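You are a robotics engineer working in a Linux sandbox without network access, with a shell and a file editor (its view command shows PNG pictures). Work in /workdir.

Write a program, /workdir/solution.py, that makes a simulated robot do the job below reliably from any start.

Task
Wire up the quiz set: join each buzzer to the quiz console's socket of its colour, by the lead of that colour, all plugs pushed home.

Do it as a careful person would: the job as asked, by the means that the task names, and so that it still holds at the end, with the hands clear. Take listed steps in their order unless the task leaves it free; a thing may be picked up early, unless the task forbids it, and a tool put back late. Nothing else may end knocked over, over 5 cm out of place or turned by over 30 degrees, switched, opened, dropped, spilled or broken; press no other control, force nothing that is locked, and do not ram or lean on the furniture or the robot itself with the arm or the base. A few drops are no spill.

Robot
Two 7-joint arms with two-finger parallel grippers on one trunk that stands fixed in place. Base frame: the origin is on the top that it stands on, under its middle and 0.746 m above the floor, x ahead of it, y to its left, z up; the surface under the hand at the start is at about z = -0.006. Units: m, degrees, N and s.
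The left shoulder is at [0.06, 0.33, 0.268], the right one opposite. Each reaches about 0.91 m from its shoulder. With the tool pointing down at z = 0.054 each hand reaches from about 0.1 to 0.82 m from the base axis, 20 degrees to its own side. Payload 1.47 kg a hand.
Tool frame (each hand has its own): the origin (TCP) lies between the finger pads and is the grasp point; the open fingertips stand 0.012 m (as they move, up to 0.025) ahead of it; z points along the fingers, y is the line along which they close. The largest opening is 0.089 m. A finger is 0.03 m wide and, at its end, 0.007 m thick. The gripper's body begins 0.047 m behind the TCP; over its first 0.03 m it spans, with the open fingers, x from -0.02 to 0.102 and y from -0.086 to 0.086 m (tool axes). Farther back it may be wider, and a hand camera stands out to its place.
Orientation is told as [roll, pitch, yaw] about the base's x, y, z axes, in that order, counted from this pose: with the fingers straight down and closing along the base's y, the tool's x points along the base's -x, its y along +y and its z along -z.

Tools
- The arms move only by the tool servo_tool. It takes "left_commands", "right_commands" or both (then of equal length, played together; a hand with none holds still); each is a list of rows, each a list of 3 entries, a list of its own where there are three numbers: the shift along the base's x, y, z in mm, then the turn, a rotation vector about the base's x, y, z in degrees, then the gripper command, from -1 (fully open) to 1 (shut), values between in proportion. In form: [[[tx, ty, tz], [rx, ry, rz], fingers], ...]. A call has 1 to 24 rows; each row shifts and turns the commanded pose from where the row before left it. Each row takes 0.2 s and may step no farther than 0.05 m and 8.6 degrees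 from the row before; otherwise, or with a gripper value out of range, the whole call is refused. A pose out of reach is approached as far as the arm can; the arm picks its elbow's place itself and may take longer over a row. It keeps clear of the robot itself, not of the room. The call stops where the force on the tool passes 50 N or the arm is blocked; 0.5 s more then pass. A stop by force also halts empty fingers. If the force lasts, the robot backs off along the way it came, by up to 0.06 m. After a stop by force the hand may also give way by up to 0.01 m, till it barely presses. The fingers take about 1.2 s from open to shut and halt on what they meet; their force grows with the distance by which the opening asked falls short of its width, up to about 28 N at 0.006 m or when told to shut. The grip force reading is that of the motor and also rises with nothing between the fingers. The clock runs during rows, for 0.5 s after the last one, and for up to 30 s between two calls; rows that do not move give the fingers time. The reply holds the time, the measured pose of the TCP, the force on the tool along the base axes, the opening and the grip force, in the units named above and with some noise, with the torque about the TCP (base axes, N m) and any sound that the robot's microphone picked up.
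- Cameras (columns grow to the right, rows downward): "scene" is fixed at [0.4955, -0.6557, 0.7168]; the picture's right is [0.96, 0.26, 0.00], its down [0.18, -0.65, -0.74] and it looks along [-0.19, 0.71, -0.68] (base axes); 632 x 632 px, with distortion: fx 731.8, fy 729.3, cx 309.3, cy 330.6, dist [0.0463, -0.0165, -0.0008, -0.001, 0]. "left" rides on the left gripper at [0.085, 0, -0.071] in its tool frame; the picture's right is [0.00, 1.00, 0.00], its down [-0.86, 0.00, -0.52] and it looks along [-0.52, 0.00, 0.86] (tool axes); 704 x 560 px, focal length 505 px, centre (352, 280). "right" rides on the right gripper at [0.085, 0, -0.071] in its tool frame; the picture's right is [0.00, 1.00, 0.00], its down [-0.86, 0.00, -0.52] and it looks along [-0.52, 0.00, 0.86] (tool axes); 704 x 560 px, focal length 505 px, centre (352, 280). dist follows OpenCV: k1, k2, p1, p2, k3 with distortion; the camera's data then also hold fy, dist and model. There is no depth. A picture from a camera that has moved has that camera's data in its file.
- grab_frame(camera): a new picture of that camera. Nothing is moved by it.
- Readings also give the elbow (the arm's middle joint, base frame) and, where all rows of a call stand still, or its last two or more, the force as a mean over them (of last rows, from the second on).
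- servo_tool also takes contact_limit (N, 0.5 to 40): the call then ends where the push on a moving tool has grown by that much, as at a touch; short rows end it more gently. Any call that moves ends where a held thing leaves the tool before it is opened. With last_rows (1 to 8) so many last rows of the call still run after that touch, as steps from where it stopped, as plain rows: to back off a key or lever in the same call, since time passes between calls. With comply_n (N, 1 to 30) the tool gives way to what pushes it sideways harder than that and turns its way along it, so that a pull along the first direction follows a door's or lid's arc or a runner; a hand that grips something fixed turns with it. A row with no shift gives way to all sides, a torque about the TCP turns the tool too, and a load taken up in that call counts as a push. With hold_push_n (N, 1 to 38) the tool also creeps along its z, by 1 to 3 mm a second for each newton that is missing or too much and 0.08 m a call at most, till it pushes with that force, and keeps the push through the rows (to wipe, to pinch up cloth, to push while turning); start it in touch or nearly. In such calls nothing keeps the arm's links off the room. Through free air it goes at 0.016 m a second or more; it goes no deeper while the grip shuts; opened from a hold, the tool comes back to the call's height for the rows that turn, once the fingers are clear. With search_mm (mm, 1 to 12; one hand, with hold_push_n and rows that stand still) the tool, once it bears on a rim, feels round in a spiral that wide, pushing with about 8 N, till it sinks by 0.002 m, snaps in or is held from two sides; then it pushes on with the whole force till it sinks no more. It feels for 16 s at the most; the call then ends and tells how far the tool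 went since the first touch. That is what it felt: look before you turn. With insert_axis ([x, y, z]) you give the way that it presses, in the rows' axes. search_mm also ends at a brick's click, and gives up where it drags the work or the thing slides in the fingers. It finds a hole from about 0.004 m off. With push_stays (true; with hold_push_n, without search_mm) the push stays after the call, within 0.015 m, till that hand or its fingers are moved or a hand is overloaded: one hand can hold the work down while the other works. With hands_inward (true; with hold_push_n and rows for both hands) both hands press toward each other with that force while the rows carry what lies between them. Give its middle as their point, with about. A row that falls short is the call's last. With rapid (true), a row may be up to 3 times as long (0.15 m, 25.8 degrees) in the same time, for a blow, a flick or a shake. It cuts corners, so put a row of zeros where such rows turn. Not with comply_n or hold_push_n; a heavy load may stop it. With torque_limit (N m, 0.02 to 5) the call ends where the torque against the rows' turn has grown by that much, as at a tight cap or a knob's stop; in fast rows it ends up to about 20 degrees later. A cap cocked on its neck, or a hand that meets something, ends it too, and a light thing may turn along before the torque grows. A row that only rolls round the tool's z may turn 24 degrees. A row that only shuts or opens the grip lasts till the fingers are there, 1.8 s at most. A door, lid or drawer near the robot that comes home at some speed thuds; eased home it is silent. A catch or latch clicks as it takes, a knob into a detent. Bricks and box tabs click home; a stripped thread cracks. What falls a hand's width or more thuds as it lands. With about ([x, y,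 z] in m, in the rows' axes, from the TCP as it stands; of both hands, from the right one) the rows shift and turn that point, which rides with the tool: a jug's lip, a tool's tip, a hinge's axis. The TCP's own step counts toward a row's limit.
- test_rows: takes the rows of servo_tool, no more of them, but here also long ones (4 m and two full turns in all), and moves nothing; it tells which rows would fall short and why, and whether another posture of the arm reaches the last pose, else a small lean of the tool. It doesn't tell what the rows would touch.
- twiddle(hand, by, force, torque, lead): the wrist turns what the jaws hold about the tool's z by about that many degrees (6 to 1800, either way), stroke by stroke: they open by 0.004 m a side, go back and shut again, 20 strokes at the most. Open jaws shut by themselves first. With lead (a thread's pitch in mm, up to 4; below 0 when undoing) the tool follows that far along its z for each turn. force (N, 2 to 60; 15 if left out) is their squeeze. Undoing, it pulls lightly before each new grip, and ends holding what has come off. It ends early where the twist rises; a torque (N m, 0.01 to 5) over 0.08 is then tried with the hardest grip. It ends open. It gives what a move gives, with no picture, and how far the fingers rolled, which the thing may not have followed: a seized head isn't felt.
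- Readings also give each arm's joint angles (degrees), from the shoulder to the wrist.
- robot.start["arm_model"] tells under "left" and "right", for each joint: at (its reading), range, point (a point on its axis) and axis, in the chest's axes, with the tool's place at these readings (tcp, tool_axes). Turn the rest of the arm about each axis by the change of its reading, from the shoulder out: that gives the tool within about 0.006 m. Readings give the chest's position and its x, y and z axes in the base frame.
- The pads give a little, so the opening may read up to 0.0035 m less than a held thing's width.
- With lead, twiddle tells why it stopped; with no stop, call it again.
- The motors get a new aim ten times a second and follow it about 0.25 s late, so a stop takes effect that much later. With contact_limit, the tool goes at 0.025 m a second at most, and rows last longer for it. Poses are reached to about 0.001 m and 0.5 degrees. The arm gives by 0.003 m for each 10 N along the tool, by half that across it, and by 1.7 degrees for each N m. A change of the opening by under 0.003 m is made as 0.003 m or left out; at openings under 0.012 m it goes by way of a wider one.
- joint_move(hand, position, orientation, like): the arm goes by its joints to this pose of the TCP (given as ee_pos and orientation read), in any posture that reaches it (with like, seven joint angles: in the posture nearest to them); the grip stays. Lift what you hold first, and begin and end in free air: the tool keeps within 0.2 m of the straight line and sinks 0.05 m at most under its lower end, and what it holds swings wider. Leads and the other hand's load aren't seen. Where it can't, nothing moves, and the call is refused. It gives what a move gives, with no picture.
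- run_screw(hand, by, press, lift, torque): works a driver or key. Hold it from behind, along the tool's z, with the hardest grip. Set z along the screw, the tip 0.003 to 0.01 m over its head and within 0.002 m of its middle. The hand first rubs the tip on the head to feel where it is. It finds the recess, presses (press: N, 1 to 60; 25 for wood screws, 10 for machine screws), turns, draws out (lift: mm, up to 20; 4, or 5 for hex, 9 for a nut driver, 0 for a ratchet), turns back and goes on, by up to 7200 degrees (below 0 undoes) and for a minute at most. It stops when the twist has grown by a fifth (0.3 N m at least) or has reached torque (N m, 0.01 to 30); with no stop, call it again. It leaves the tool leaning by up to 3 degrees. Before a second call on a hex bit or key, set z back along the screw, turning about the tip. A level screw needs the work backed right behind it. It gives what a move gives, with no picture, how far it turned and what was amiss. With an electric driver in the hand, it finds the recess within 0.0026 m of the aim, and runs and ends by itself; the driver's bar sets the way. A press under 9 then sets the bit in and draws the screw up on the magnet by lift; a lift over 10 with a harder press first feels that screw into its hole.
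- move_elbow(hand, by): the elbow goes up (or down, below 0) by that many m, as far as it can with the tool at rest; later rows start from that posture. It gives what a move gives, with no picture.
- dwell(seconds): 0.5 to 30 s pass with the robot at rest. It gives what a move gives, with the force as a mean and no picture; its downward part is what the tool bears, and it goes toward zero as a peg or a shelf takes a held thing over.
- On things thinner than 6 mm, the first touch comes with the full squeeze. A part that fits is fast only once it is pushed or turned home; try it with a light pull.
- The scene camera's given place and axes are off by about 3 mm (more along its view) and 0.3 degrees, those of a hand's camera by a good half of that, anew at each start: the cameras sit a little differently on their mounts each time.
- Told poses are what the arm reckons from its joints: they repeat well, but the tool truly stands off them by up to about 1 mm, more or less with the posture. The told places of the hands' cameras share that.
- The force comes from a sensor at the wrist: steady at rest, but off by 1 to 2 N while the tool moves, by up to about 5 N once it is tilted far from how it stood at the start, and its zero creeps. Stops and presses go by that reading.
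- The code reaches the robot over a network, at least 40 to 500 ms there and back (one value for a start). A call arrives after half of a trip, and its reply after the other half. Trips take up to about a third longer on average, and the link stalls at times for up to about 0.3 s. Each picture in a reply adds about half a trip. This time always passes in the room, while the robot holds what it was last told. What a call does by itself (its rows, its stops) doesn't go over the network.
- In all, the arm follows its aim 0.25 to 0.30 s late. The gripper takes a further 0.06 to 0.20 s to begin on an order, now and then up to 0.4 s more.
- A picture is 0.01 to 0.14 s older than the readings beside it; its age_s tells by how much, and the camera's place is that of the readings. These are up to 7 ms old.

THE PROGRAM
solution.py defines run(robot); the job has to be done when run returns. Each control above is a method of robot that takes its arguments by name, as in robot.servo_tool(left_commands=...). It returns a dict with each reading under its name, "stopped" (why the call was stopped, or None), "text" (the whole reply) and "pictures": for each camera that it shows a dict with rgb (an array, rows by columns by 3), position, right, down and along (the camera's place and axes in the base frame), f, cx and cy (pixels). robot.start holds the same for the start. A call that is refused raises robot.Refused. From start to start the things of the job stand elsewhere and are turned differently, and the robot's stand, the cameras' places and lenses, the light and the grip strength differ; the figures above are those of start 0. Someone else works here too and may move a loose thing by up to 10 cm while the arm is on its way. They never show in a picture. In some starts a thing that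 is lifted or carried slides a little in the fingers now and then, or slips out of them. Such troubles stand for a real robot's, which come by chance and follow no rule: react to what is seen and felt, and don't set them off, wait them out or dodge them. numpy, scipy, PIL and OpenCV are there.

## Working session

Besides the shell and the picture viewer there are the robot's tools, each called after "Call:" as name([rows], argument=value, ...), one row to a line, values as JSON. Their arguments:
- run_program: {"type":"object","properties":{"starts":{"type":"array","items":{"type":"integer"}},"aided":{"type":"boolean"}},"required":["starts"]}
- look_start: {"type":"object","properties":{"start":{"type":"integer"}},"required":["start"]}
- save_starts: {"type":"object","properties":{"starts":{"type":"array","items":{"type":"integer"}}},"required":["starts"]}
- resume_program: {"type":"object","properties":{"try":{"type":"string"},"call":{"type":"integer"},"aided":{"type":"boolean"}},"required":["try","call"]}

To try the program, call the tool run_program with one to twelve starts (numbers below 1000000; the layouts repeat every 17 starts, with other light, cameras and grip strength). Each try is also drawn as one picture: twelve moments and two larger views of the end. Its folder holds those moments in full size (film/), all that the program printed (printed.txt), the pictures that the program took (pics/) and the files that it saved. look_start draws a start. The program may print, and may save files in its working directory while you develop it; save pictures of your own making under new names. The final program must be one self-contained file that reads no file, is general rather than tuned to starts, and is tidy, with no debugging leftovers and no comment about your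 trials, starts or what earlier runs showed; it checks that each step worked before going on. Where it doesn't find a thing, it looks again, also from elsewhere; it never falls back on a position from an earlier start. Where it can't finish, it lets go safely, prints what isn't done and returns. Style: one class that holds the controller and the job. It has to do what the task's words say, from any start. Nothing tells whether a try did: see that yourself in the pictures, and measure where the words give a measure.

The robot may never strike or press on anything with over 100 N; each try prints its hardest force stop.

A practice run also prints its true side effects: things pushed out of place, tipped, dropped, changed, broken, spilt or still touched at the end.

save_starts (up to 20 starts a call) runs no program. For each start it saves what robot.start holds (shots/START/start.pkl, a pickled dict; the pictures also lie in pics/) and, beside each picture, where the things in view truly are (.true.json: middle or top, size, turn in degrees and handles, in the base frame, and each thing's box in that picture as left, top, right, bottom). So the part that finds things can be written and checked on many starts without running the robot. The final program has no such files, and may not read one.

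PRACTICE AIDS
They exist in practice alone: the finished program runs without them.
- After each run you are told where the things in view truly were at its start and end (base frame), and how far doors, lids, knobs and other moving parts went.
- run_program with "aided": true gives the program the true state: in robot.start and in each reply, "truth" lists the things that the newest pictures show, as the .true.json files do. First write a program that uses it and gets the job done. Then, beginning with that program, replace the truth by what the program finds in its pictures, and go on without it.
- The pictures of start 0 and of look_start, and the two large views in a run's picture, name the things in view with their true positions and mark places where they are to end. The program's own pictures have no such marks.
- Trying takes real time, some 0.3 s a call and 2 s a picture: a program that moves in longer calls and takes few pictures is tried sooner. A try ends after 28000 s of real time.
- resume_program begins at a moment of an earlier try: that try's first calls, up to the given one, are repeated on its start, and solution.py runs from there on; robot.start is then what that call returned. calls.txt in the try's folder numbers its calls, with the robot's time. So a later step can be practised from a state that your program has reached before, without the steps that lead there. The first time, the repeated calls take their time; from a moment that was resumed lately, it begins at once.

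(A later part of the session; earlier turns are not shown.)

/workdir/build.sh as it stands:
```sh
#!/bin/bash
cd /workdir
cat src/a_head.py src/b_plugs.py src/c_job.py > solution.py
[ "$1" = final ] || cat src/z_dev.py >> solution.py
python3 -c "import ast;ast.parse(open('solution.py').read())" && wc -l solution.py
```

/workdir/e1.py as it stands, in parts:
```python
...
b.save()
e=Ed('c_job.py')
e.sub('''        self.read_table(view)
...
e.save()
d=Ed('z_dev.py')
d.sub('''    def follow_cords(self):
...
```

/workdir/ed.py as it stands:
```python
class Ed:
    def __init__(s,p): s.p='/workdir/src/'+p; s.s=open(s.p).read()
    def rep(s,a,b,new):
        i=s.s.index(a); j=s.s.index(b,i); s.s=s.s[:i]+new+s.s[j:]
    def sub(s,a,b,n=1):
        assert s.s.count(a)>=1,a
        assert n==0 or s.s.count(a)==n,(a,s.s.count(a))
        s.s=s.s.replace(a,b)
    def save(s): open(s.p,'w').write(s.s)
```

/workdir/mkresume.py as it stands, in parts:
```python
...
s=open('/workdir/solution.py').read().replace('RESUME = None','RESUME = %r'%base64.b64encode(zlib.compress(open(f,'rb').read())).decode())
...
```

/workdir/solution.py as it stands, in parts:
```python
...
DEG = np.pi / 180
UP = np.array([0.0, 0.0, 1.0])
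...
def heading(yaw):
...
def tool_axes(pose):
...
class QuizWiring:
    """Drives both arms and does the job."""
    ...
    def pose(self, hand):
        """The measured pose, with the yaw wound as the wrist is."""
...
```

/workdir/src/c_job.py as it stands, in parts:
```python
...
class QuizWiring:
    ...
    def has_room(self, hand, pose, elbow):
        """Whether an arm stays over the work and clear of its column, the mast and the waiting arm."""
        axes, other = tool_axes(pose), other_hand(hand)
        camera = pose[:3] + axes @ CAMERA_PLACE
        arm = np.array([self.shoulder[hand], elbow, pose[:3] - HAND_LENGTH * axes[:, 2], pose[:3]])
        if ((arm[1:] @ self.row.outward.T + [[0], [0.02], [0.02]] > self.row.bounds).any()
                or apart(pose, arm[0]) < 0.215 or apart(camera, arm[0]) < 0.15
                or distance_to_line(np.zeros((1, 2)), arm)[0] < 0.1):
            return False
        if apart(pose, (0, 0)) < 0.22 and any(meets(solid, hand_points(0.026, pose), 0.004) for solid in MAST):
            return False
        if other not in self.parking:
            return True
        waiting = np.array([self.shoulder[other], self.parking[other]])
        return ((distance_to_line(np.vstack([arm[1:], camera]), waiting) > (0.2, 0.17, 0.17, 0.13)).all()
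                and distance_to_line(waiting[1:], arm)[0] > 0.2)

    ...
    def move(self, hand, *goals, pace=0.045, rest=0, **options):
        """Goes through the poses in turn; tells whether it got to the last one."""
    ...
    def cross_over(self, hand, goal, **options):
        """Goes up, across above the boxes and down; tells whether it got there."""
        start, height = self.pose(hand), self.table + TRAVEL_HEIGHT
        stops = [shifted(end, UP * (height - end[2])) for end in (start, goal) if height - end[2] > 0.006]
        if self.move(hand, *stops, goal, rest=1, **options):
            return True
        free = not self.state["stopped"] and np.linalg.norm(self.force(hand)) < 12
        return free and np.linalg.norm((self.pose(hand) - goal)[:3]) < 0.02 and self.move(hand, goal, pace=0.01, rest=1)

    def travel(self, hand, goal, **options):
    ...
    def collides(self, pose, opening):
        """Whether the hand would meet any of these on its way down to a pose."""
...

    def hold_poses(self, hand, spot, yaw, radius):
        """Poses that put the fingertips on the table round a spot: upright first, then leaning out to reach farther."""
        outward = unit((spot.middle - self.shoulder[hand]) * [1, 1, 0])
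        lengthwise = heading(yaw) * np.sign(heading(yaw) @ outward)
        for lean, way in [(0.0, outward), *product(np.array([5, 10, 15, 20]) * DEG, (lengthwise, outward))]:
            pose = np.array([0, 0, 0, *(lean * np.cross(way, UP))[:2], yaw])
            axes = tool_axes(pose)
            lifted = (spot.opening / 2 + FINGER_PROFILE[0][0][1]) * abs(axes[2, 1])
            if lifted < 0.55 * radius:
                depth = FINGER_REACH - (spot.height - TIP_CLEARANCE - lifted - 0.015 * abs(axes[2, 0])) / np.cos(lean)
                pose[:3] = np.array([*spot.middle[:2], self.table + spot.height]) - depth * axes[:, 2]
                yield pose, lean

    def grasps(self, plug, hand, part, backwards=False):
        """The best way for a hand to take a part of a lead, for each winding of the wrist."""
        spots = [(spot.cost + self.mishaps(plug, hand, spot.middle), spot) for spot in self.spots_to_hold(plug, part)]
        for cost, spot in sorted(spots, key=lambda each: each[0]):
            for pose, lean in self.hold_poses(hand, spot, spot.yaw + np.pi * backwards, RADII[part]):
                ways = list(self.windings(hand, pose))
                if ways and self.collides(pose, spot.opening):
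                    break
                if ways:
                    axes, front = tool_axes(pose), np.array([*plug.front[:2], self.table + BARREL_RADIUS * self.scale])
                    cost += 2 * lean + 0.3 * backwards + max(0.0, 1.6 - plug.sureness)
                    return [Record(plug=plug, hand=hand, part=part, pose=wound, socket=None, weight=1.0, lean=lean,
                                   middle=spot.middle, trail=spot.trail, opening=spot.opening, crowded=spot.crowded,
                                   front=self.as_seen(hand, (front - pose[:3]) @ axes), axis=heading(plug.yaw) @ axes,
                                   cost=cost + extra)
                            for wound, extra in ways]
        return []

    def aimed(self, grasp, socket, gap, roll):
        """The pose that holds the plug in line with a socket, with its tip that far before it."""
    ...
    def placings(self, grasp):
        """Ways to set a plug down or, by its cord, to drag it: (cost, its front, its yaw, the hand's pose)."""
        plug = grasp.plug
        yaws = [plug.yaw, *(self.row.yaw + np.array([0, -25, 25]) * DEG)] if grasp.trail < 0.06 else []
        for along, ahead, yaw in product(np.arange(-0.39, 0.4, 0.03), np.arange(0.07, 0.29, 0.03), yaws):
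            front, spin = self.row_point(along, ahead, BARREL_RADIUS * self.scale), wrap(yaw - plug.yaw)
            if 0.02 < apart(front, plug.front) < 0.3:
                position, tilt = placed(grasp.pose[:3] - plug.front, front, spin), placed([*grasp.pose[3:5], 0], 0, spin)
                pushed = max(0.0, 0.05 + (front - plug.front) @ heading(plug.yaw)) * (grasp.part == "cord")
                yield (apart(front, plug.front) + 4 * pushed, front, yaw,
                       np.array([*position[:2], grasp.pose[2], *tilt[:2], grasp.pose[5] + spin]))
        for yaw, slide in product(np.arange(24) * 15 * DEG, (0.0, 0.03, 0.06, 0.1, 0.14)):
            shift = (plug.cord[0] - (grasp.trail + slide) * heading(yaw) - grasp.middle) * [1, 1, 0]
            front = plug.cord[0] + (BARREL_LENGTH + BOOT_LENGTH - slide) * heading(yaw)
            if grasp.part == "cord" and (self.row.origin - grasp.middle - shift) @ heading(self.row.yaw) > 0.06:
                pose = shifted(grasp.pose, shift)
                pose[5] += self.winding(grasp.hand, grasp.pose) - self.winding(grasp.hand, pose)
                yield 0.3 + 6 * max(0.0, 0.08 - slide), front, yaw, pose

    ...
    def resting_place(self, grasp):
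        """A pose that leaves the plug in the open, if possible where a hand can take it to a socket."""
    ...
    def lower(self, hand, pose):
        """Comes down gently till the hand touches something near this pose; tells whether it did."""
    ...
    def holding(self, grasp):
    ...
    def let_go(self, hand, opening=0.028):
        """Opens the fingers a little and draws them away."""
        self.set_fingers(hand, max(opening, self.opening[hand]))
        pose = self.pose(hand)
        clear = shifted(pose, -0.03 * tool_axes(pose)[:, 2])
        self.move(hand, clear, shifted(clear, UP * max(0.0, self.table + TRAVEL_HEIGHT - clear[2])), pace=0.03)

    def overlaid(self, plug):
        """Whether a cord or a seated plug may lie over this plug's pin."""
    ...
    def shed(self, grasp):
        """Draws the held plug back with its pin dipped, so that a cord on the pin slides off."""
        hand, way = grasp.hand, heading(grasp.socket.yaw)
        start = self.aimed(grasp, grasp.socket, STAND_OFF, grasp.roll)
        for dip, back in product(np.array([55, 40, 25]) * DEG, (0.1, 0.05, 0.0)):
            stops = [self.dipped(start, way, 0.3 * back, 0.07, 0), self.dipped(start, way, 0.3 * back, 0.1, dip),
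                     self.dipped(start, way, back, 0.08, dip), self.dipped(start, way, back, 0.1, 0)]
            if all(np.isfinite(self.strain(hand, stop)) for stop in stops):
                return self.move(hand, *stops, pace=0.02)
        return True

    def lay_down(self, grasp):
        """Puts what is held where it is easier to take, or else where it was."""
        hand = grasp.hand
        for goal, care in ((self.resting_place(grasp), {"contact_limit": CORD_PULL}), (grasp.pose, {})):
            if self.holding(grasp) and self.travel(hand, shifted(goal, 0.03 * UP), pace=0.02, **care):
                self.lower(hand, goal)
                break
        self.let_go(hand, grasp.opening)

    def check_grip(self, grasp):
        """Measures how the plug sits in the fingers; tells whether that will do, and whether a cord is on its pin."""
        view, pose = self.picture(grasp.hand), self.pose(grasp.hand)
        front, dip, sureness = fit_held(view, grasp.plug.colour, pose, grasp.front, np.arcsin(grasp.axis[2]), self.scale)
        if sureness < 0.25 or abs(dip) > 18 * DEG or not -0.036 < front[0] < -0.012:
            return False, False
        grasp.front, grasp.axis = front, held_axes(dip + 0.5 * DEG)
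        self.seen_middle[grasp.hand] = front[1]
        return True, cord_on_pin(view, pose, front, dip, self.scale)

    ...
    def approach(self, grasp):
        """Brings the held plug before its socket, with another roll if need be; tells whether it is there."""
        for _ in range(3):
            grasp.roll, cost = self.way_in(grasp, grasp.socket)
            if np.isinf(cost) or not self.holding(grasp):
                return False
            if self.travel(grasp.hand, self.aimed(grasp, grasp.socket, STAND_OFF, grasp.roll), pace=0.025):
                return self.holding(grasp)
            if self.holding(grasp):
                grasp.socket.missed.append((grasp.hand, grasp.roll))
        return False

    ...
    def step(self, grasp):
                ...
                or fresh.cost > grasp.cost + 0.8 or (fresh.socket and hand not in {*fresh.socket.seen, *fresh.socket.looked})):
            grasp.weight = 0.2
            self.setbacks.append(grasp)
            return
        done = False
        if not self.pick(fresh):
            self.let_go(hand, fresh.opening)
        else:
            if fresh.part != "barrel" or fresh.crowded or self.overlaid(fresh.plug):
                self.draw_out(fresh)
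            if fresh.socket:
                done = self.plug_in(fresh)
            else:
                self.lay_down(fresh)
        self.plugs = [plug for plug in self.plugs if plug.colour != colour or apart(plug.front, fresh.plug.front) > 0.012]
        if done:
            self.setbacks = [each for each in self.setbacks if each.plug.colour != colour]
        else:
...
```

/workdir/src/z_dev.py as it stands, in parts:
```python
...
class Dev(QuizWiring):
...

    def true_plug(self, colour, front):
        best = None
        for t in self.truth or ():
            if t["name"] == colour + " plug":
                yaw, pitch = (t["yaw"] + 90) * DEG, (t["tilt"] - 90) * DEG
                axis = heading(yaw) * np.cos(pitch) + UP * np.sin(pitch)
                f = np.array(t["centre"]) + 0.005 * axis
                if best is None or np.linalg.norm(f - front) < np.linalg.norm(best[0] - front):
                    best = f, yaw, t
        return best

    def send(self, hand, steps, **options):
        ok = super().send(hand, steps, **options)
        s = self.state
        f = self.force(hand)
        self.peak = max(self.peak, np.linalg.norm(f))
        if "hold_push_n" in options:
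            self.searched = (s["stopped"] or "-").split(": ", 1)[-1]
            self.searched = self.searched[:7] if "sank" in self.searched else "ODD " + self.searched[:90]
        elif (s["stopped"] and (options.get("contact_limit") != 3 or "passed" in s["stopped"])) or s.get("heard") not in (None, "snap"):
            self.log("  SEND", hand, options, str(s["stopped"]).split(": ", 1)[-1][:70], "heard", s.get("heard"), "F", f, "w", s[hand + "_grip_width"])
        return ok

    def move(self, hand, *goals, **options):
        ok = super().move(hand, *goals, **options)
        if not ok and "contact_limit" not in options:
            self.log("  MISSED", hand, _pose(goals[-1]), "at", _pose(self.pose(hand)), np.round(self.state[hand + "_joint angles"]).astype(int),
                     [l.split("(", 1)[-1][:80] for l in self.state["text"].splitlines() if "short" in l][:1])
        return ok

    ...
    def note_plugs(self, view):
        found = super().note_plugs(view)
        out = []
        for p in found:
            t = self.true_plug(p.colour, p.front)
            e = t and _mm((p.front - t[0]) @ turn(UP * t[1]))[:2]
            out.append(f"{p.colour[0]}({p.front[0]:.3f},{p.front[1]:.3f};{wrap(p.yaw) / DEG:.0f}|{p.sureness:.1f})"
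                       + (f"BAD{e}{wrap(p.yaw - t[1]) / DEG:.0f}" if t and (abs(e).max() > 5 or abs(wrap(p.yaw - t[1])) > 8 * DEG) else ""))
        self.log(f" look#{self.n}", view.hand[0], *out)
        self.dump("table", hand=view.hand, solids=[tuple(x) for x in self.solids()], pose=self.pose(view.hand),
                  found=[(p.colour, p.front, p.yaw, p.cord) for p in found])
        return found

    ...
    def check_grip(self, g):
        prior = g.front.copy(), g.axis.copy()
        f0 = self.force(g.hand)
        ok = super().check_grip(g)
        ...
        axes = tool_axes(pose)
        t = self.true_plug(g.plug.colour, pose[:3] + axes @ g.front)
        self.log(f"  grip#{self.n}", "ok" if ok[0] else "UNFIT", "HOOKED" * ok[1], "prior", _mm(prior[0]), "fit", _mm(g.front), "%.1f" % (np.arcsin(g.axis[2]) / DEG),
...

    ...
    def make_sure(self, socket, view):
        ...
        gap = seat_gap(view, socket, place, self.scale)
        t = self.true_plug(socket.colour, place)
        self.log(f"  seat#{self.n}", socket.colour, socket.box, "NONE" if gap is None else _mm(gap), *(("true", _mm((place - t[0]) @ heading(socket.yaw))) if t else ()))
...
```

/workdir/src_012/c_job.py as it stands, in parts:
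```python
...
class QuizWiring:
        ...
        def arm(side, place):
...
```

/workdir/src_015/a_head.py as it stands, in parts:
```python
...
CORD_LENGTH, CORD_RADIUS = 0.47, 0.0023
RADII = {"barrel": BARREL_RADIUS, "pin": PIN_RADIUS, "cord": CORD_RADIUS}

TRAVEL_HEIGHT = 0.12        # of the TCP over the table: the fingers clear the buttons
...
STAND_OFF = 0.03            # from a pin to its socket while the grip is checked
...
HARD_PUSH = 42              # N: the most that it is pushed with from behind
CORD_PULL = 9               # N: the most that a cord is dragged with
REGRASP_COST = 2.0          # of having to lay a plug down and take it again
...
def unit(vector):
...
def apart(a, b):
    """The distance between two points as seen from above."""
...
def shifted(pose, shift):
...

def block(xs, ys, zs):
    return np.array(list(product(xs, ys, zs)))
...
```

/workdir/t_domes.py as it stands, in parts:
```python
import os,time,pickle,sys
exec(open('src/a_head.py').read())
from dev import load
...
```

View /workdir/runs/016_start9/film.png

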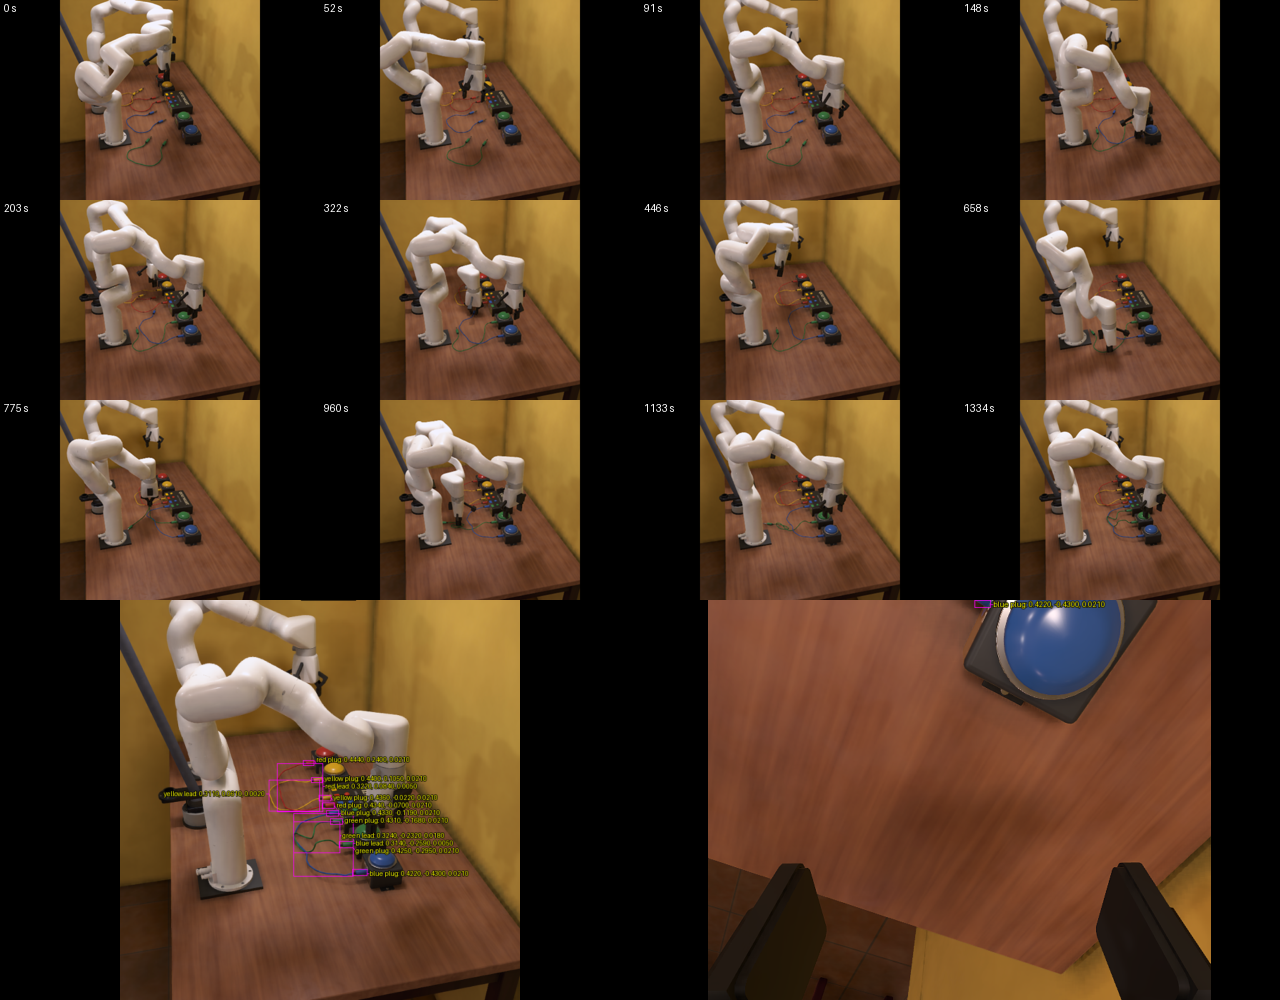

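```bash
cd /workdir && sed -n '71,200p' runs/016_start9/log.txt | sed 's/the force on the tool changed by as much as was asked; the commanded p/limit/' | cut -c1-190
```

```text
[792s c140]   LAID (230,-470,112|0,0,190)
[794s c142]  look#71 r g(0.161,-0.320;124|1.1)BAD[13.8 -1.6]-11
[794s c142]   ALONG
[802s c144]  look#72 r g(0.139,-0.447;-179|1.9)
[802s c144] step r green cord (223,-470,17|0,0,125) None 4.08
[807s c146]  look#73 r g(0.139,-0.446;-180|1.8)
[816s c151] PICK#73 ok r green cord (224,-470,17|0,0,128) None o20 c4.1  dz 0.3 w 3.6
[821s c152]   draw 60.0
[849s c158]   LAID (182,-148,112|0,0,281)
[852s c161]  look#74 r g(0.109,-0.202;-172|1.9)BAD[-10.5  -0.3]177
[852s c161]   ALONG
[856s c163]  look#75 r g(0.109,-0.203;-172|2.1)BAD[-10.   -0.6]177
[856s c163] step l green cord (187,-179,18|0,0,223) None 3.99
[868s c168]  look#76 l g(0.109,-0.203;-173|1.8)BAD[-10.7  -1. ]176
[876s c173] PICK#76 ok l green cord (187,-182,18|0,0,222) None o20 c3.9  dz 0.2 w 4.8
[881s c174]   draw 60.6
[886s c175]   SEND left {'contact_limit': 9} limit heard None F [ 2.6 -2.4 -1.9] w 0.0048
[896s c180]   LAID (187,-182,112|0,0,222)
[897s c182]  look#77 l g(0.114,-0.186;172|1.8)BAD[-10.2  -1.4]-177
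[897s c182] step l green cord (217,-188,18|0,0,178) None 4.30
[902s c185]  look#78 l g(0.114,-0.186;173|1.9)BAD[-10.1  -1. ]-176
[902s c185] step l green cord (232,-214,18|0,0,185) None 4.46
[904s c187]  look#79 l g(0.114,-0.186;174|1.8)BAD[-9.7 -1.1]-175
[904s c187]   ALONG
[913s c190]  look#80 r g(0.114,-0.186;173|2.1)BAD[-10.2  -0.7]-176
[913s c190] step l green cord (227,-187,18|0,0,168) None 4.35
[921s c193]  look#81 l g(0.114,-0.186;174|1.9)BAD[-10.   -0.6]-175
[921s c193]   ALONG
[930s c196]  look#82 l g(0.116,-0.186;173|2.0)BAD[-8.  -1.1]-176
[930s c196] step l green cord (219,-185,18|0,0,178) None 4.63
[937s c198]  look#83 l g(0.114,-0.186;173|1.8)BAD[-9.7 -0.8]-176
[946s c202] PICK#83 FAILED l green cord (207,-185,18|0,0,180) None o14 c4.4  dz 2.8 w 38.1
[949s c206]  look#84 l g(0.118,-0.187;160|1.8)BAD[-9.9 -0.4]-178
[949s c206] step l green cord (219,-212,18|0,0,163) None 4.67
[952s c208]  look#85 l g(0.119,-0.186;160|1.7)BAD[-9.   0.1]-178
[960s c212] PICK#85 FAILED l green cord (220,-211,18|0,0,162) None o20 c4.7  dz 1.6 w 44.0
[964s c216]  look#86 l g(0.119,-0.188;151|1.8)BAD[-9.2  0.1]-178
[964s c216]   ALONG
[972s c219]  look#87 r g(0.119,-0.188;151|2.1)BAD[-9.3 -0.2]-178
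[972s c219] survey 
[986s c224]  look#88 l
[992s c227]  look#89 r g(0.119,-0.189;152|1.9)BAD[-8.9 -0.9]-177
[992s c227]   ALONG
[1002s c230]  look#90 l g(0.121,-0.189;151|1.9)BAD[-7.4 -0.8]-178
[1010s c233]   FOLLOW [('green', array([ 120.5, -189.5,   -2.2]), 38), ('green', array([ 104.1, -170.2,   17.7]), 52)]
[1010s c233] step r green cord (313,-306,18|0,0,189) None 7.29
[1018s c235]  look#92 r
[1026s c240] PICK#92 ok r green cord (313,-306,18|0,0,189) None o20 c7.2  dz 0.2 w 3.1
[1027s c241]   draw 14.7
[1030s c242]   SEND right {'contact_limit': 9} limit heard None F [ 4.4  1.4 -4.2] w 0.0031
[1033s c243]   SEND right {} the force on the tool passed its limit at 55 N (the readings are from  heard None F [  8.8   2.4 -11.9] w 0.0031
[1033s c243]   MISSED right (314,-306,48|0,0,189) at (334,-310,88|0,0,189) [ -1 -24   6 166   4  39  -8] []
[1037s c245]   LAID (335,-309,120|0,0,189)
[1038s c247]  look#93 r
[1038s c247]   ALONG
[1044s c249]  look#94 r g(0.151,-0.211;152|2.1)BAD[-9.2 -0.9]-176
[1044s c249] step r green cord (264,-260,18|0,0,134) None 8.89
[1054s c253]  look#95 r g(0.150,-0.211;154|1.8)BAD[-9.5 -1.3]-174
[1054s c253]   ALONG
[1063s c256]  look#96 r g(0.151,-0.210;152|2.1)BAD[-9.5 -0.8]-176
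[1063s c256] step r green cord (264,-259,18|0,0,134) None 8.92
[1073s c260]  look#97 r g(0.150,-0.211;154|1.8)BAD[-9.7 -1.6]-174
[1073s c260]   ALONG
[1082s c263]  look#98 l g(0.152,-0.212;151|1.9)BAD[-7.3 -1.6]-177
[1082s c263] step r green cord (269,-271,17|0,0,113) None 9.75
[1090s c266]  look#99 r
[1098s c270] PICK#99 FAILED r green cord (269,-271,17|0,0,113) None o14 c9.7 CROWDED dz 2.5 w 38.4
[1102s c274]  look#100 r
[1102s c274] survey 
[1107s c277]  look#101 l
[1119s c281]  look#102 r g(0.149,-0.208;149|2.0)BAD[-8.8 -0.9]-175
[1119s c281]   ALONG
[1129s c284]  look#103 l g(0.152,-0.211;149|1.9)BAD[-5.3 -1.1]-175
[1129s c284] survey 
[1133s c286]  look#104 l
[1140s c289]  look#105 r g(0.149,-0.208;149|2.0)BAD[-9.  -0.9]-175
[1140s c289]   ALONG
[1143s c291]  look#106 r g(0.149,-0.208;150|2.1)BAD[-9.7 -0.6]-174
[1145s c293]   FOLLOW [('green', array([ 148.8, -207.7,    0.9]), 23), ('green', array([ 125.8, -187.5,   17.7]), 49)]
[1145s c293] step r green cord (304,-319,17|0,0,179) None 7.92
[1153s c295]  look#108 r
[1161s c300] PICK#108 ok r green cord (304,-319,17|0,0,179) None o20 c7.8  dz 0.4 w 3.1
[1163s c301]   draw 30.5
[1166s c302]   SEND right {'contact_limit': 9} limit heard None F [ 3.2  2.8 -4.6] w 0.0031
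[1168s c303]   SEND right {} the force on the tool passed its limit at 64 N (the readings are from  heard None F [  7.7   5.5 -14. ] w 0.0031
[1168s c303]   MISSED right (304,-319,48|0,0,179) at (330,-327,79|-1,3,180) [-17 -23  21 165  11  40  -7] []
[1172s c305]   MISSED right (333,-324,112|-1,4,180) at (334,-327,119|0,2,180) [-16 -30  19 162  12  49  -8] []
[1172s c305]   LAID (334,-327,119|0,2,180)
[1173s c307]  look#109 r
[1173s c307]   ALONG
[1180s c310]  look#110 l g(0.177,-0.236;145|1.9)BAD[-3.8 -1.3]-178
[1180s c310] step r green cord (278,-285,17|0,0,157) None 11.19
[1189s c314]  look#111 r g(0.172,-0.232;148|1.6)BAD[-10.3  -1.2]-175
[1197s c318] PICK#111 FAILED r green cord (274,-279,17|0,0,146) None o14 c9.7 CROWDED dz 3.0 w 38.4
[1202s c323]  look#112 r g(0.171,-0.232;146|1.6)BAD[-10.4  -0.8]-175
[1202s c323]   ALONG
[1210s c326]  look#113 l g(0.176,-0.236;143|1.9)BAD[-4.2 -0.6]-178
[1210s c326] step r green cord (284,-294,17|0,0,148) None 11.43
[1219s c329]  look#114 r g(0.167,-0.229;143|1.5)BAD[-15.6  -0.5]-178
[1227s c334] PICK#114 ok r green cord (269,-278,18|0,0,146) None o14 c9.5 CROWDED dz 0.1 w 3.1
[1232s c335]   draw 61.1
[1255s c340]   LAID (200,-77,112|0,0,193)
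[1257s c343]  look#115 r g(0.160,-0.078;83|1.1)BAD[-10.4  15.5]73
[1257s c343] step l green pin (162,-58,17|0,0,83) None 5.94
[1266s c346]  look#116 l g(0.190,-0.103;142|2.0)BAD[-8.9 -0. ]178
[1266s c346] step l green barrel (206,-115,17|0,0,142) console 3.78
[1269s c348]  look#117 l g(0.189,-0.102;139|1.9)BAD[-10.5   0.1]175
[1278s c353] PICK#117 ok l green barrel (204,-115,17|0,0,139) ('console', 0) o27 c3.7  dz 0.1 w 14.3
[1285s c356]   grip#118 ok  prior [-20.7  -0.1  19.7] fit [-21.3  -0.6  20. ] 7.1 true [-10.   -0.2  19.1] 7 F0
[1301s c368]   push in it sank [29.  -0.2  0. ] snap peak 17
[1311s c373]   seat#119 blue buzzer 0.3 true -0.5
[1313s c375]   seat#120 green buzzer 1.7 true 0.1
[1323s c378]   seat#121 green console 0.1 true 12.1
[1323s c378]   seat#121 blue console 0.5 true 1.9
[1323s c378]   seat#121 red console 1.3 true 2.7
[1323s c378]   seat#121 yellow console 0.3 true 2.2
[1329s c381]   seat#122 yellow buzzer 0.1 true 2.3
[1331s c383]   seat#123 red buzzer 0.3 true 3.5
[1331s c383] INSPECT True
[1334s c384] END real 1124
```

```bash
cd /workdir && python3 showpk.py view/a.png 3 0.7 16.9:48 16.9:72 16.9:75 16.9:80 16.9:83 16.9:85 16.9:87 16.9:96 16.9:114
```

```text
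(no output)
```

View /workdir/view/a.png

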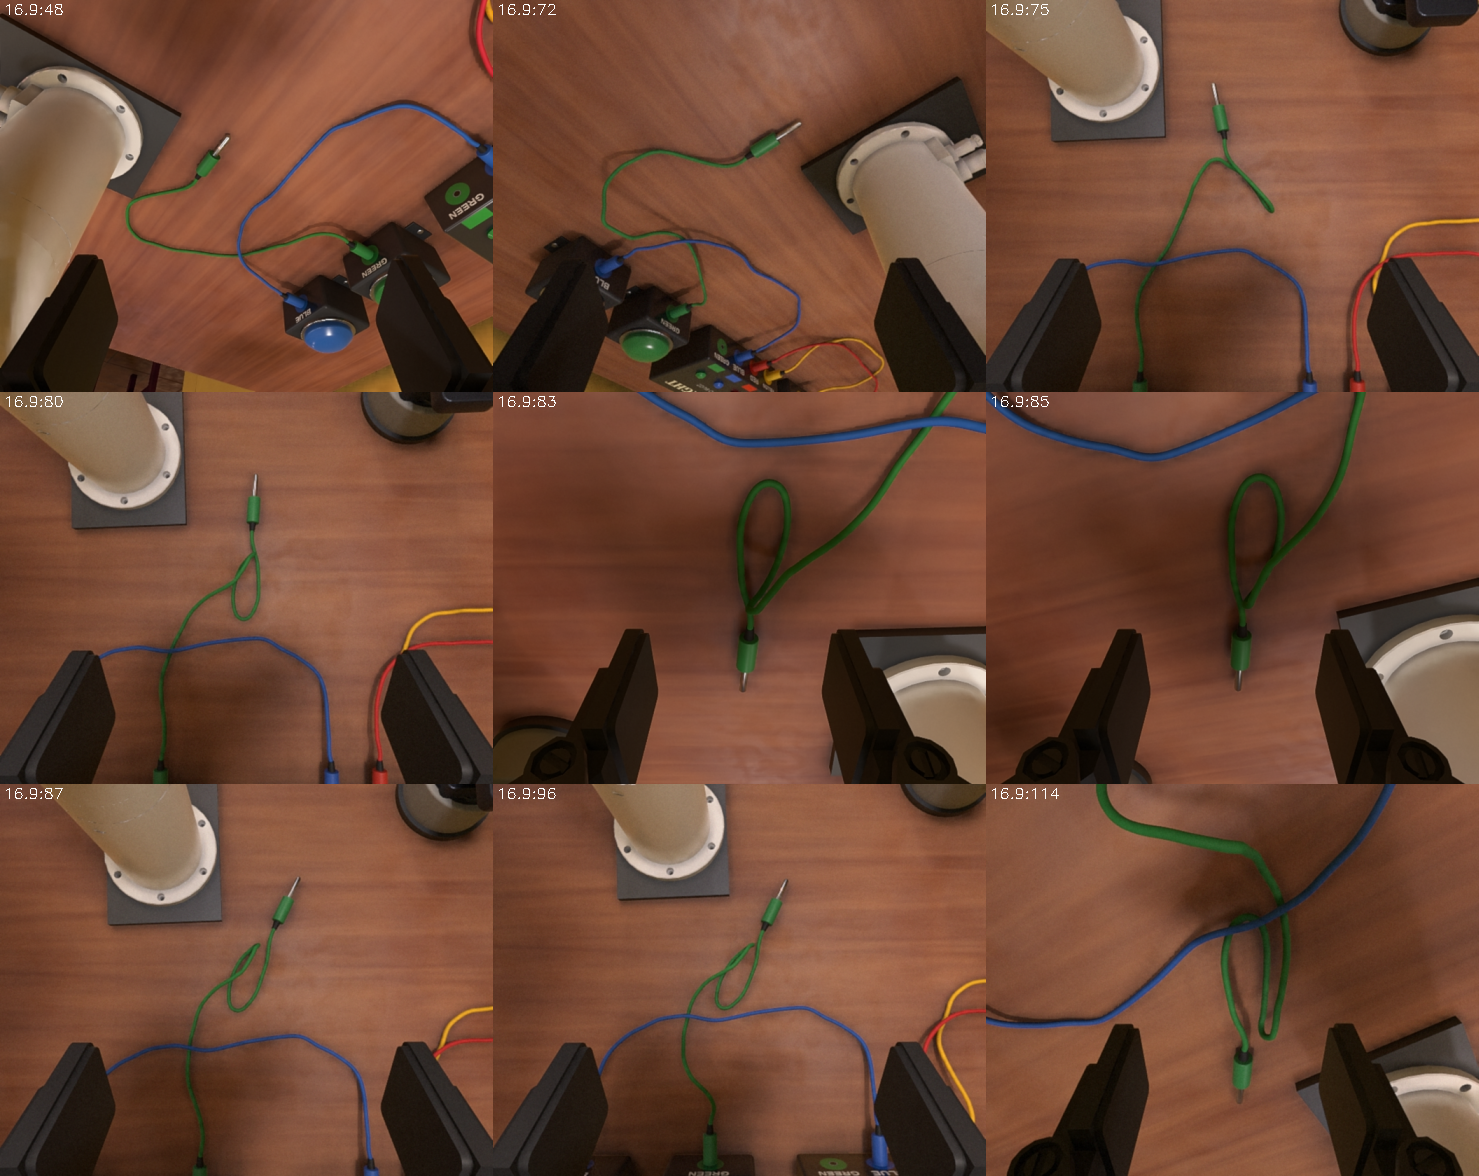

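```bash
cd /workdir
./build.sh dev && cat >> solution.py <<'EOF'


def run(robot):
    job = QuizWiring(robot)
    hand = "right"
    out = open("log.txt", "w")
    start = job.pose(hand)
    for az in (0,):
        for lean in (0, 10, 20, 30, 40):
            for rel in (20, 60, 90, 135, 180, 225, 270, 300, 340):
                outward = heading(az * DEG + 0.0)
                tilt = (lean * DEG * np.cross(-outward, UP))[:2]
                a = np.array([*(job.shoulder[hand] + 0.36 * outward)[:2], 0.2, 0, 0, (az + rel) * DEG])
                b = np.array([*a[:2], 0.02, *tilt, a[5]])
                rows = []
                prev = start
                for p in [*np.linspace(start, a, 5)[1:], b]:
                    rv = Rotation.from_matrix(tool_axes(p) @ tool_axes(prev).T).as_rotvec()
                    rows.append([((p - prev)[:3] * 1000).tolist(), (rv / DEG).tolist(), 0.4]); prev = p
                rows.append([(-300 * outward).tolist(), [0, 0, 0], 0.4])
                try:
                    r = robot.test_rows(right_commands=rows)
                    print(az, lean, rel, r["text"][:260].replace("\n", " "), file=out)
                except robot.Refused as e:
                    print(az, lean, rel, "REFUSED", e, file=out)
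    out.close()
EOF
```

```text
1693 solution.py
```

Call:
run_program(starts=[9], aided=true)

```text
start 9: the program ran to its end; ended at 5 s after 45 calls; force stops 0; side effects: none; picture: runs/017_start9/film.png
truly, at the start (base frame, m): yellow lead middle [0.191, 0.092, -0.005]; yellow plug middle [0.259, 0.14, -0.001], turned -33.0 degrees; yellow plug middle [0.317, 0.182, -0.001], turned -50.0 degrees; red lead middle [0.273, -0.013, -0.005]; red plug middle [0.407, -0.013, -0.001], turned -87.0 degrees; red plug middle [0.386, 0.046, -0.001], turned -83.0 degrees; blue lead middle [0.218, -0.218, -0.006]; blue plug middle [0.327, -0.129, -0.001], turned -71.0 degrees; blue plug middle [0.358, -0.236, -0.001], turned -71.0 degrees; green lead middle [0.191, -0.504, -0.006]; green plug middle [0.238, -0.388, -0.001], turned -43.0 degrees; green plug middle [0.322, -0.435, -0.001], turned -41.0 degrees
truly, at the end (base frame, m): yellow lead middle [0.191, 0.092, -0.005]; yellow plug middle [0.259, 0.14, -0.001], turned -33.0 degrees; yellow plug middle [0.317, 0.182, -0.001], turned -50.0 degrees; red lead middle [0.273, -0.013, -0.005]; red plug middle [0.407, -0.013, -0.001], turned -87.0 degrees; red plug middle [0.386, 0.046, -0.001], turned -83.0 degrees; blue lead middle [0.218, -0.218, -0.006]; blue plug middle [0.327, -0.129, -0.001], turned -71.0 degrees; blue plug middle [0.358, -0.236, -0.001], turned -71.0 degrees; green lead middle [0.191, -0.504, -0.006]; green plug middle [0.238, -0.388, -0.001], turned -43.0 degrees; green plug middle [0.322, -0.435, -0.001], turned -41.0 degrees
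```

```bash
cd /workdir && cut -c1-150 runs/017_start9/log.txt
```

```text
0 0 20 right hand would fall short: row 6 (row 6: the arm would meet the robot's body; short by 0.146 m and 0.0 degrees; no clear posture reaches the 
0 0 60 right hand would fall short: row 6 (row 6: joint 4 at its end (1 is at the shoulder); short by 0.12 m and 0.0 degrees; no clear posture reaches
0 0 90 right hand would fall short: row 6 (row 6: joint 4 at its end (1 is at the shoulder); short by 0.12 m and 0.0 degrees; no clear posture reaches
0 0 135 right hand would fall short: row 6 (row 6: joint 4 at its end (1 is at the shoulder); short by 0.119 m and 0.0 degrees; no clear posture reach
0 0 180 right hand would fall short: row 6 (row 6: joint 4 at its end (1 is at the shoulder); short by 0.12 m and 0.0 degrees; no clear posture reache
0 0 225 right hand would fall short: row 6 (row 6: joint 4 at its end (1 is at the shoulder); short by 0.12 m and 0.0 degrees; no clear posture reache
0 0 270 right hand would fall short: row 6 (row 6: joint 4 at its end (1 is at the shoulder); short by 0.119 m and 0.0 degrees; no clear posture reach
0 0 300 right hand would fall short: row 6 (row 6: joint 4 at its end (1 is at the shoulder); short by 0.119 m and 0.0 degrees; no clear posture reach
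0 0 340 right hand would fall short: row 6 (row 6: joint 4 at its end (1 is at the shoulder); short by 0.12 m and 0.0 degrees; no clear posture reache
0 10 20 right hand would fall short: row 6 (row 6: the arm would meet the robot's body; short by 0.104 m and 0.0 degrees; no clear posture reaches the
0 10 60 right hand would fall short: row 6 (row 6: the arm would meet the robot's body; short by 0.079 m and 0.0 degrees; no clear posture reaches the
0 10 90 right hand would fall short: row 6 (row 6: the arm would meet the robot's body; short by 0.095 m and 0.0 degrees; no clear posture reaches the
0 10 135 right hand would fall short: row 6 (row 6: the arm would meet the robot's body; short by 0.09 m and 0.0 degrees; no clear posture reaches the
0 10 180 right hand would fall short: row 6 (row 6: the arm would meet the robot's body; short by 0.09 m and 0.0 degrees; no clear posture reaches the
0 10 225 right hand would fall short: row 6 (row 6: the arm would meet the robot's body; short by 0.09 m and 0.0 degrees; no clear posture reaches the
0 10 270 right hand would fall short: row 6 (row 6: the arm would meet the robot's body; short by 0.095 m and 0.0 degrees; no clear posture reaches th
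0 10 300 right hand would fall short: row 6 (row 6: the arm would meet the robot's body; short by 0.08 m and 0.0 degrees; no clear posture reaches the
0 10 340 right hand would fall short: row 6 (row 6: the arm would meet the robot's body; short by 0.096 m and 0.0 degrees; no clear posture reaches th
0 20 20 right hand would fall short: row 6 (row 6: the arm would meet the robot's body; short by 0.08 m and 0.0 degrees; no clear posture reaches the 
0 20 60 right hand would fall short: row 6 (row 6: the arm would meet the robot's body; short by 0.074 m and 0.0 degrees; no clear posture reaches the
0 20 90 right hand would fall short: row 6 (row 6: the arm would meet the robot's body; short by 0.081 m and 0.0 degrees; no clear posture reaches the
0 20 135 right hand would fall short: row 6 (row 6: the arm would meet the robot's body; short by 0.065 m and 0.0 degrees; no clear posture reaches th
0 20 180 right hand would fall short: row 6 (row 6: the arm would meet the robot's body; short by 0.038 m and 0.0 degrees; no clear posture reaches th
0 20 225 right hand would fall short: row 6 (row 6: the arm would meet the robot's body; short by 0.065 m and 0.0 degrees; no clear posture reaches th
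0 20 270 right hand would fall short: row 6 (row 6: the arm would meet the robot's body; short by 0.081 m and 0.0 degrees; no clear posture reaches th
0 20 300 right hand would fall short: row 6 (row 6: the arm would meet the robot's body; short by 0.074 m and 0.0 degrees; no clear posture reaches th
0 20 340 right hand would fall short: row 6 (row 6: the arm would meet the robot's body; short by 0.078 m and 0.0 degrees; no clear posture reaches th
0 30 20 right hand would fall short: row 6 (row 6: the arm would meet the robot's body; short by 0.06 m and 0.0 degrees; no clear posture reaches the 
0 30 60 right hand would fall short: row 6 (row 6: the arm would meet the robot's body; short by 0.075 m and 0.0 degrees; no clear posture reaches the
0 30 90 right hand would fall short: row 6 (row 6: the arm would meet the robot's body; short by 0.079 m and 0.0 degrees; no clear posture reaches the
0 30 135 right hand would fall short: row 6 (row 6: the arm would meet the robot's body; short by 0.066 m and 0.0 degrees; no clear posture reaches th
0 30 180 right hand would fall short: row 6 (row 6: the arm would meet the robot's body; short by 0.021 m and 0.0 degrees; no clear posture reaches th
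0 30 225 right hand would fall short: row 6 (row 6: the arm would meet the robot's body; short by 0.066 m and 0.0 degrees; no clear posture reaches th
0 30 270 right hand would fall short: row 6 (row 6: the arm would meet the robot's body; short by 0.079 m and 0.0 degrees; no clear posture reaches th
0 30 300 right hand would fall short: row 6 (row 6: the arm would meet the robot's body; short by 0.075 m and 0.0 degrees; no clear posture reaches th
0 30 340 right hand would fall short: row 6 (row 6: the arm would meet the robot's body; short by 0.058 m and 0.0 degrees; no clear posture reaches th
0 40 20 right hand would fall short: row 6 (row 6: the arm would meet the robot's body; short by 0.041 m and 0.0 degrees; no clear posture reaches the
0 40 60 right hand would fall short: row 6 (row 6: the arm would meet the robot's body; short by 0.071 m and 0.0 degrees; no clear posture reaches the
0 40 90 right hand would fall short: row 6 (row 6: the arm would meet the robot's body; short by 0.072 m and 0.0 degrees; no clear posture reaches the
0 40 135 right hand would fall short: row 6 (row 6: the arm would meet the robot's body; short by 0.064 m and 0.0 degrees; no clear posture reaches th
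0 40 180 right hand would fall short: row 6 (row 6: the arm would meet the robot's body; short by 0.016 m and 0.0 degrees; no clear posture reaches th
0 40 225 right hand would fall short: row 6 (row 6: the arm would meet the robot's body; short by 0.064 m and 0.0 degrees; no clear posture reaches th
0 40 270 right hand would fall short: row 6 (row 6: the arm would meet the robot's body; short by 0.073 m and 0.0 degrees; no clear posture reaches th
0 40 300 right hand would fall short: row 6 (row 6: the arm would meet the robot's body; short by 0.071 m and 0.0 degrees; no clear posture reaches th
0 40 340 right hand would fall short: row 6 (row 6: the arm would meet the robot's body; short by 0.04 m and 0.0 degrees; no clear posture reaches the
```

```bash
cd /workdir
cat > e2.py <<'EOF'
from ed import Ed
a=Ed('a_head.py')
a.sub("CORD_PULL = 9               # N: the most that a cord is dragged with","CORD_PULL = 11              # N: the most that a cord is pulled with")
a.save()
e=Ed('c_job.py')
e.sub('''                or apart(pose, arm[0]) < 0.215 or apart(camera, arm[0]) < 0.15
''','''                or (apart([arm[2], pose[:3] - 0.06 * axes[:, 2], camera], arm[0]) < (0.188, 0.172, 0.137)).any()
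''')
e.sub('''upright first, then leaning out to reach farther."""
        outward = unit((spot.middle - self.shoulder[hand]) * [1, 1, 0])
        lengthwise = heading(yaw) * np.sign(heading(yaw) @ outward)
        for lean, way in [(0.0, outward), *product(np.array([5, 10, 15, 20]) * DEG, (lengthwise, outward))]:
''','''upright, then leaning to reach farther or nearer."""
        radial = unit((spot.middle - self.shoulder[hand]) * [1, 1, 0]) * np.sign(apart(spot.middle, self.shoulder[hand]) - 0.3)
        lengthwise = heading(yaw) * np.sign(heading(yaw) @ radial)
        for lean, way in [(0.0, radial), *product(np.array([5, 10, 15, 20]) * DEG, (lengthwise, radial))]:
''')
e.sub('''cost += 2 * lean + 0.3 * backwards + max(0.0, 1.6 - plug.sureness)''','''cost += 2 * lean + 0.3 * backwards + max(0.0, 1.6 - plug.sureness) + self.stranding(plug)''')
e.sub('''    def hold_poses(self''','''    def stranding(self, plug):
        """What speaks against moving a plug before its mate, which might then roll too near an arm's column."""
        def room(each):
            return min(0.28, *(apart(each.front, shoulder) for shoulder in self.shoulder.values()))
        return sum(20 * max(0.0, room(plug) - room(mate)) for mate in self.plugs if mate.colour == plug.colour)

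    def hold_poses(self''')
e.sub("if grasp.trail < 0.06 else []","if grasp.trail < STIFF_CORD else []")
e.rep('    def lay_down(self, grasp):','    def check_grip(self','''    def lay_down(self, grasp):
        """Puts what is held where it is easier to take; if the cord holds it back, then short of there."""
        hand, goal = grasp.hand, self.resting_place(grasp)
        for share in (0.2, 1.0, 1.0):
            start = self.pose(hand)
            stops = [shifted(end, UP * (max(start[2], goal[2] + 0.04) - end[2])) for end in (start, goal)]
            if self.move(hand, *stops[share > 0.2:], pace=0.02, contact_limit=CORD_PULL) or not self.holding(grasp):
                break
            goal = self.pose(hand) + share * (grasp.pose - self.pose(hand))
            goal[2] = grasp.pose[2]
            if self.collides(goal, 0.03):
                goal = grasp.pose
        if self.holding(grasp):
            self.lower(hand, goal)
        self.let_go(hand, grasp.opening)

''')
e.sub('''            if self.travel(grasp.hand, self.aimed(grasp, grasp.socket, STAND_OFF, grasp.roll), pace=0.025):
                return self.holding(grasp)
            if self.holding(grasp):
                grasp.socket.missed.append((grasp.hand, grasp.roll))
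''','''            goal = self.aimed(grasp, grasp.socket, STAND_OFF, grasp.roll)
            if self.travel(grasp.hand, goal, pace=0.025, contact_limit=CORD_PULL):
                return self.holding(grasp)
            if "as was asked" in str(self.state["stopped"]) or not self.holding(grasp):
                return False
            grasp.socket.missed.append((grasp.hand, grasp.roll))
''')
e.sub("return self.move(hand, *stops, pace=0.02)\n        return True","return self.move(hand, *stops, pace=0.02, contact_limit=CORD_PULL)\n        return True")
e.sub('''            if fresh.part != "barrel" or fresh.crowded or self.overlaid(fresh.plug):
''','''            if fresh.trail < STIFF_CORD and (fresh.part != "barrel" or fresh.crowded or self.overlaid(fresh.plug)):
''')
e.save()
a=Ed('a_head.py')
a.sub('''RADII = {''','''STIFF_CORD = 0.03           # so short a piece of cord steers its plug
RADII = {''')
a.save()
EOF
python3 e2.py; grep -h "changed by as much" runs/01*/calls.txt | head -2 | cut -c1-400
```

```text
(no output)
```

```bash
cd /workdir && cat > e3.py <<'EOF'
from ed import Ed
a=Ed('a_head.py')
a.sub('''def block(xs''','''def at_level(pose, height):
    return shifted(pose, UP * (height - pose[2]))


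def block(xs''')
a.save()
e=Ed('c_job.py')
e.sub("stops = [shifted(end, UP * (height - end[2])) for end in (start, goal) if","stops = [at_level(end, height) for end in (start, goal) if")
e.sub("shifted(clear, UP * max(0.0, self.table + TRAVEL_HEIGHT - clear[2]))","at_level(clear, max(clear[2], self.table + TRAVEL_HEIGHT))")
e.rep('    def lay_down(self, grasp):','    def check_grip(self','''    def lay_down(self, grasp):
        """Puts what is held where it is easier to take, or short of there if its cord holds it back."""
        hand, start, goal = grasp.hand, self.pose(grasp.hand), self.resting_place(grasp)
        height = max(start[2], goal[2] + 0.04)
        if not self.move(hand, at_level(start, height), at_level(goal, height), pace=0.02, contact_limit=CORD_PULL):
            start = self.pose(hand)
            goal = at_level(0.8 * start + 0.2 * grasp.pose, grasp.pose[2])
            if self.collides(goal, 0.03):
                goal = grasp.pose
            self.move(hand, at_level(goal, start[2]), pace=0.02, contact_limit=CORD_PULL)
        if self.holding(grasp):
            self.lower(hand, goal)
        self.let_go(hand, grasp.opening)

''')
e.sub('''            if "as was asked" in str(self.state["stopped"]) or not self.holding(grasp):
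                return False
            grasp.socket.missed.append((grasp.hand, grasp.roll))
''','''            if self.holding(grasp):
                grasp.socket.missed.append((grasp.hand, grasp.roll))
            if self.state["stopped"]:
                break
''')
e.save()
d=Ed('z_dev.py')
d.sub('''if not ok and "contact_limit" not in options:''','''if not ok and options.get("contact_limit") != 3 and not (self.state["stopped"] and "contact_limit" in options):''')
d.sub('''str(s["stopped"]).split(": ", 1)[-1][:70]''','''str(s["stopped"]).split(": ", 1)[-1].replace("the force on the tool changed by as much as was asked", "LIMIT" + " " * 70)[:70].strip()''')
d.sub('''                f = np.array(t["centre"]) + 0.005 * axis
''','''                if hint is not None and axis @ heading(hint) < 0 and self.state["time_s"] > 60:
                    axis, yaw = -axis, yaw + np.pi
                f = np.array(t["centre"]) + 0.005 * axis
''')
d.sub("def true_plug(self, colour, front):","def true_plug(self, colour, front, hint=None):")
d.sub("self.true_plug(p.colour, p.front)","self.true_plug(p.colour, p.front, p.yaw)")
d.sub("pose[:3] + axes @ g.front)","pose[:3] + axes @ g.front, pose[5])")
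d.sub("self.true_plug(socket.colour, place)","self.true_plug(socket.colour, place, socket.yaw)")
d.save()
EOF
python3 e3.py && python3 mkresume.py 15 9 268
```

```text
1714 solution.py
```

Call:
resume_program(try="015_start9", call=268, aided=true)

```text
start 9: the program ran to its end; ended at 654 s after 95 calls; force stops 0; side effects: none; picture: runs/018_start9/film.png
truly, at the start (base frame, m): yellow lead middle [0.191, 0.092, -0.005]; yellow plug middle [0.259, 0.14, -0.001], turned -33.0 degrees; yellow plug middle [0.317, 0.182, -0.001], turned -50.0 degrees; red lead middle [0.273, -0.013, -0.005]; red plug middle [0.407, -0.013, -0.001], turned -87.0 degrees; red plug middle [0.386, 0.046, -0.001], turned -83.0 degrees; blue lead middle [0.218, -0.218, -0.006]; blue plug middle [0.327, -0.129, -0.001], turned -71.0 degrees; blue plug middle [0.358, -0.236, -0.001], turned -71.0 degrees; green lead middle [0.191, -0.504, -0.006]; green plug middle [0.238, -0.388, -0.001], turned -43.0 degrees; green plug middle [0.322, -0.435, -0.001], turned -41.0 degrees
truly, at the end (base frame, m): yellow lead middle [0.311, 0.061, 0.002]; yellow plug middle [0.436, -0.022, 0.021], turned -92.0 degrees; yellow plug middle [0.44, 0.105, 0.021], turned -92.0 degrees; red lead middle [0.322, 0.084, 0.005]; red plug middle [0.435, -0.071, 0.021], turned -92.0 degrees; red plug middle [0.444, 0.24, 0.021], turned -92.0 degrees; blue lead middle [0.311, -0.272, 0.004]; blue plug middle [0.433, -0.119, 0.021], turned -92.0 degrees; blue plug middle [0.422, -0.43, 0.021], turned -92.0 degrees; green lead middle [0.297, -0.232, 0.006]; green plug middle [0.431, -0.168, 0.021], turned -92.0 degrees; green plug middle [0.425, -0.295, 0.021], turned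 -92.0 degrees
All eight plugs are home.
```

```bash
cd /workdir && cut -c1-170 runs/018_start9/log.txt | grep -v "seat#" | head -70
```

```text
[446s c0] survey 
[452s c3]  look#44 l
[459s c6]  look#45 r g(0.193,-0.287;88|1.8)
[459s c6]   ALONG
[472s c10]  look#46 r g(0.191,-0.288;88|1.9)
[472s c10] step r green cord (156,-452,21|17,11,123) None 3.60
[478s c12]  look#47 r g(0.193,-0.288;88|1.8)
[486s c16] PICK#47 ok r green cord (158,-452,21|17,10,120) None o20 c3.6  dz -0.6 w 3.6
[513s c22]   LAID (273,-80,111|17,10,211)
[516s c25]  look#48 r g(0.132,0.007;163|1.9)
[516s c25] step l green barrel (152,1,17|0,0,163) console 1.39
[526s c29]  look#49 l g(0.131,0.008;162|2.1)
[534s c34] PICK#49 ok l green barrel (151,1,17|0,0,162) ('console', 0) o27 c1.1  dz 0.3 w 14.3
[553s c37]   grip#50 ok  prior [-20.7  -0.1  19.5] fit [-20.5  -0.4  19.8] 0.7 true [-20.1   0.8  19. ] 0 F0
[568s c48]   push in it sank [28.  -0.   0.1] snap peak 17
[612s c75]   behind red console 2.6 NOSNAP peak 42
[620s c80] INSPECT False
[651s c94] INSPECT True
[654s c95] END real 241
```

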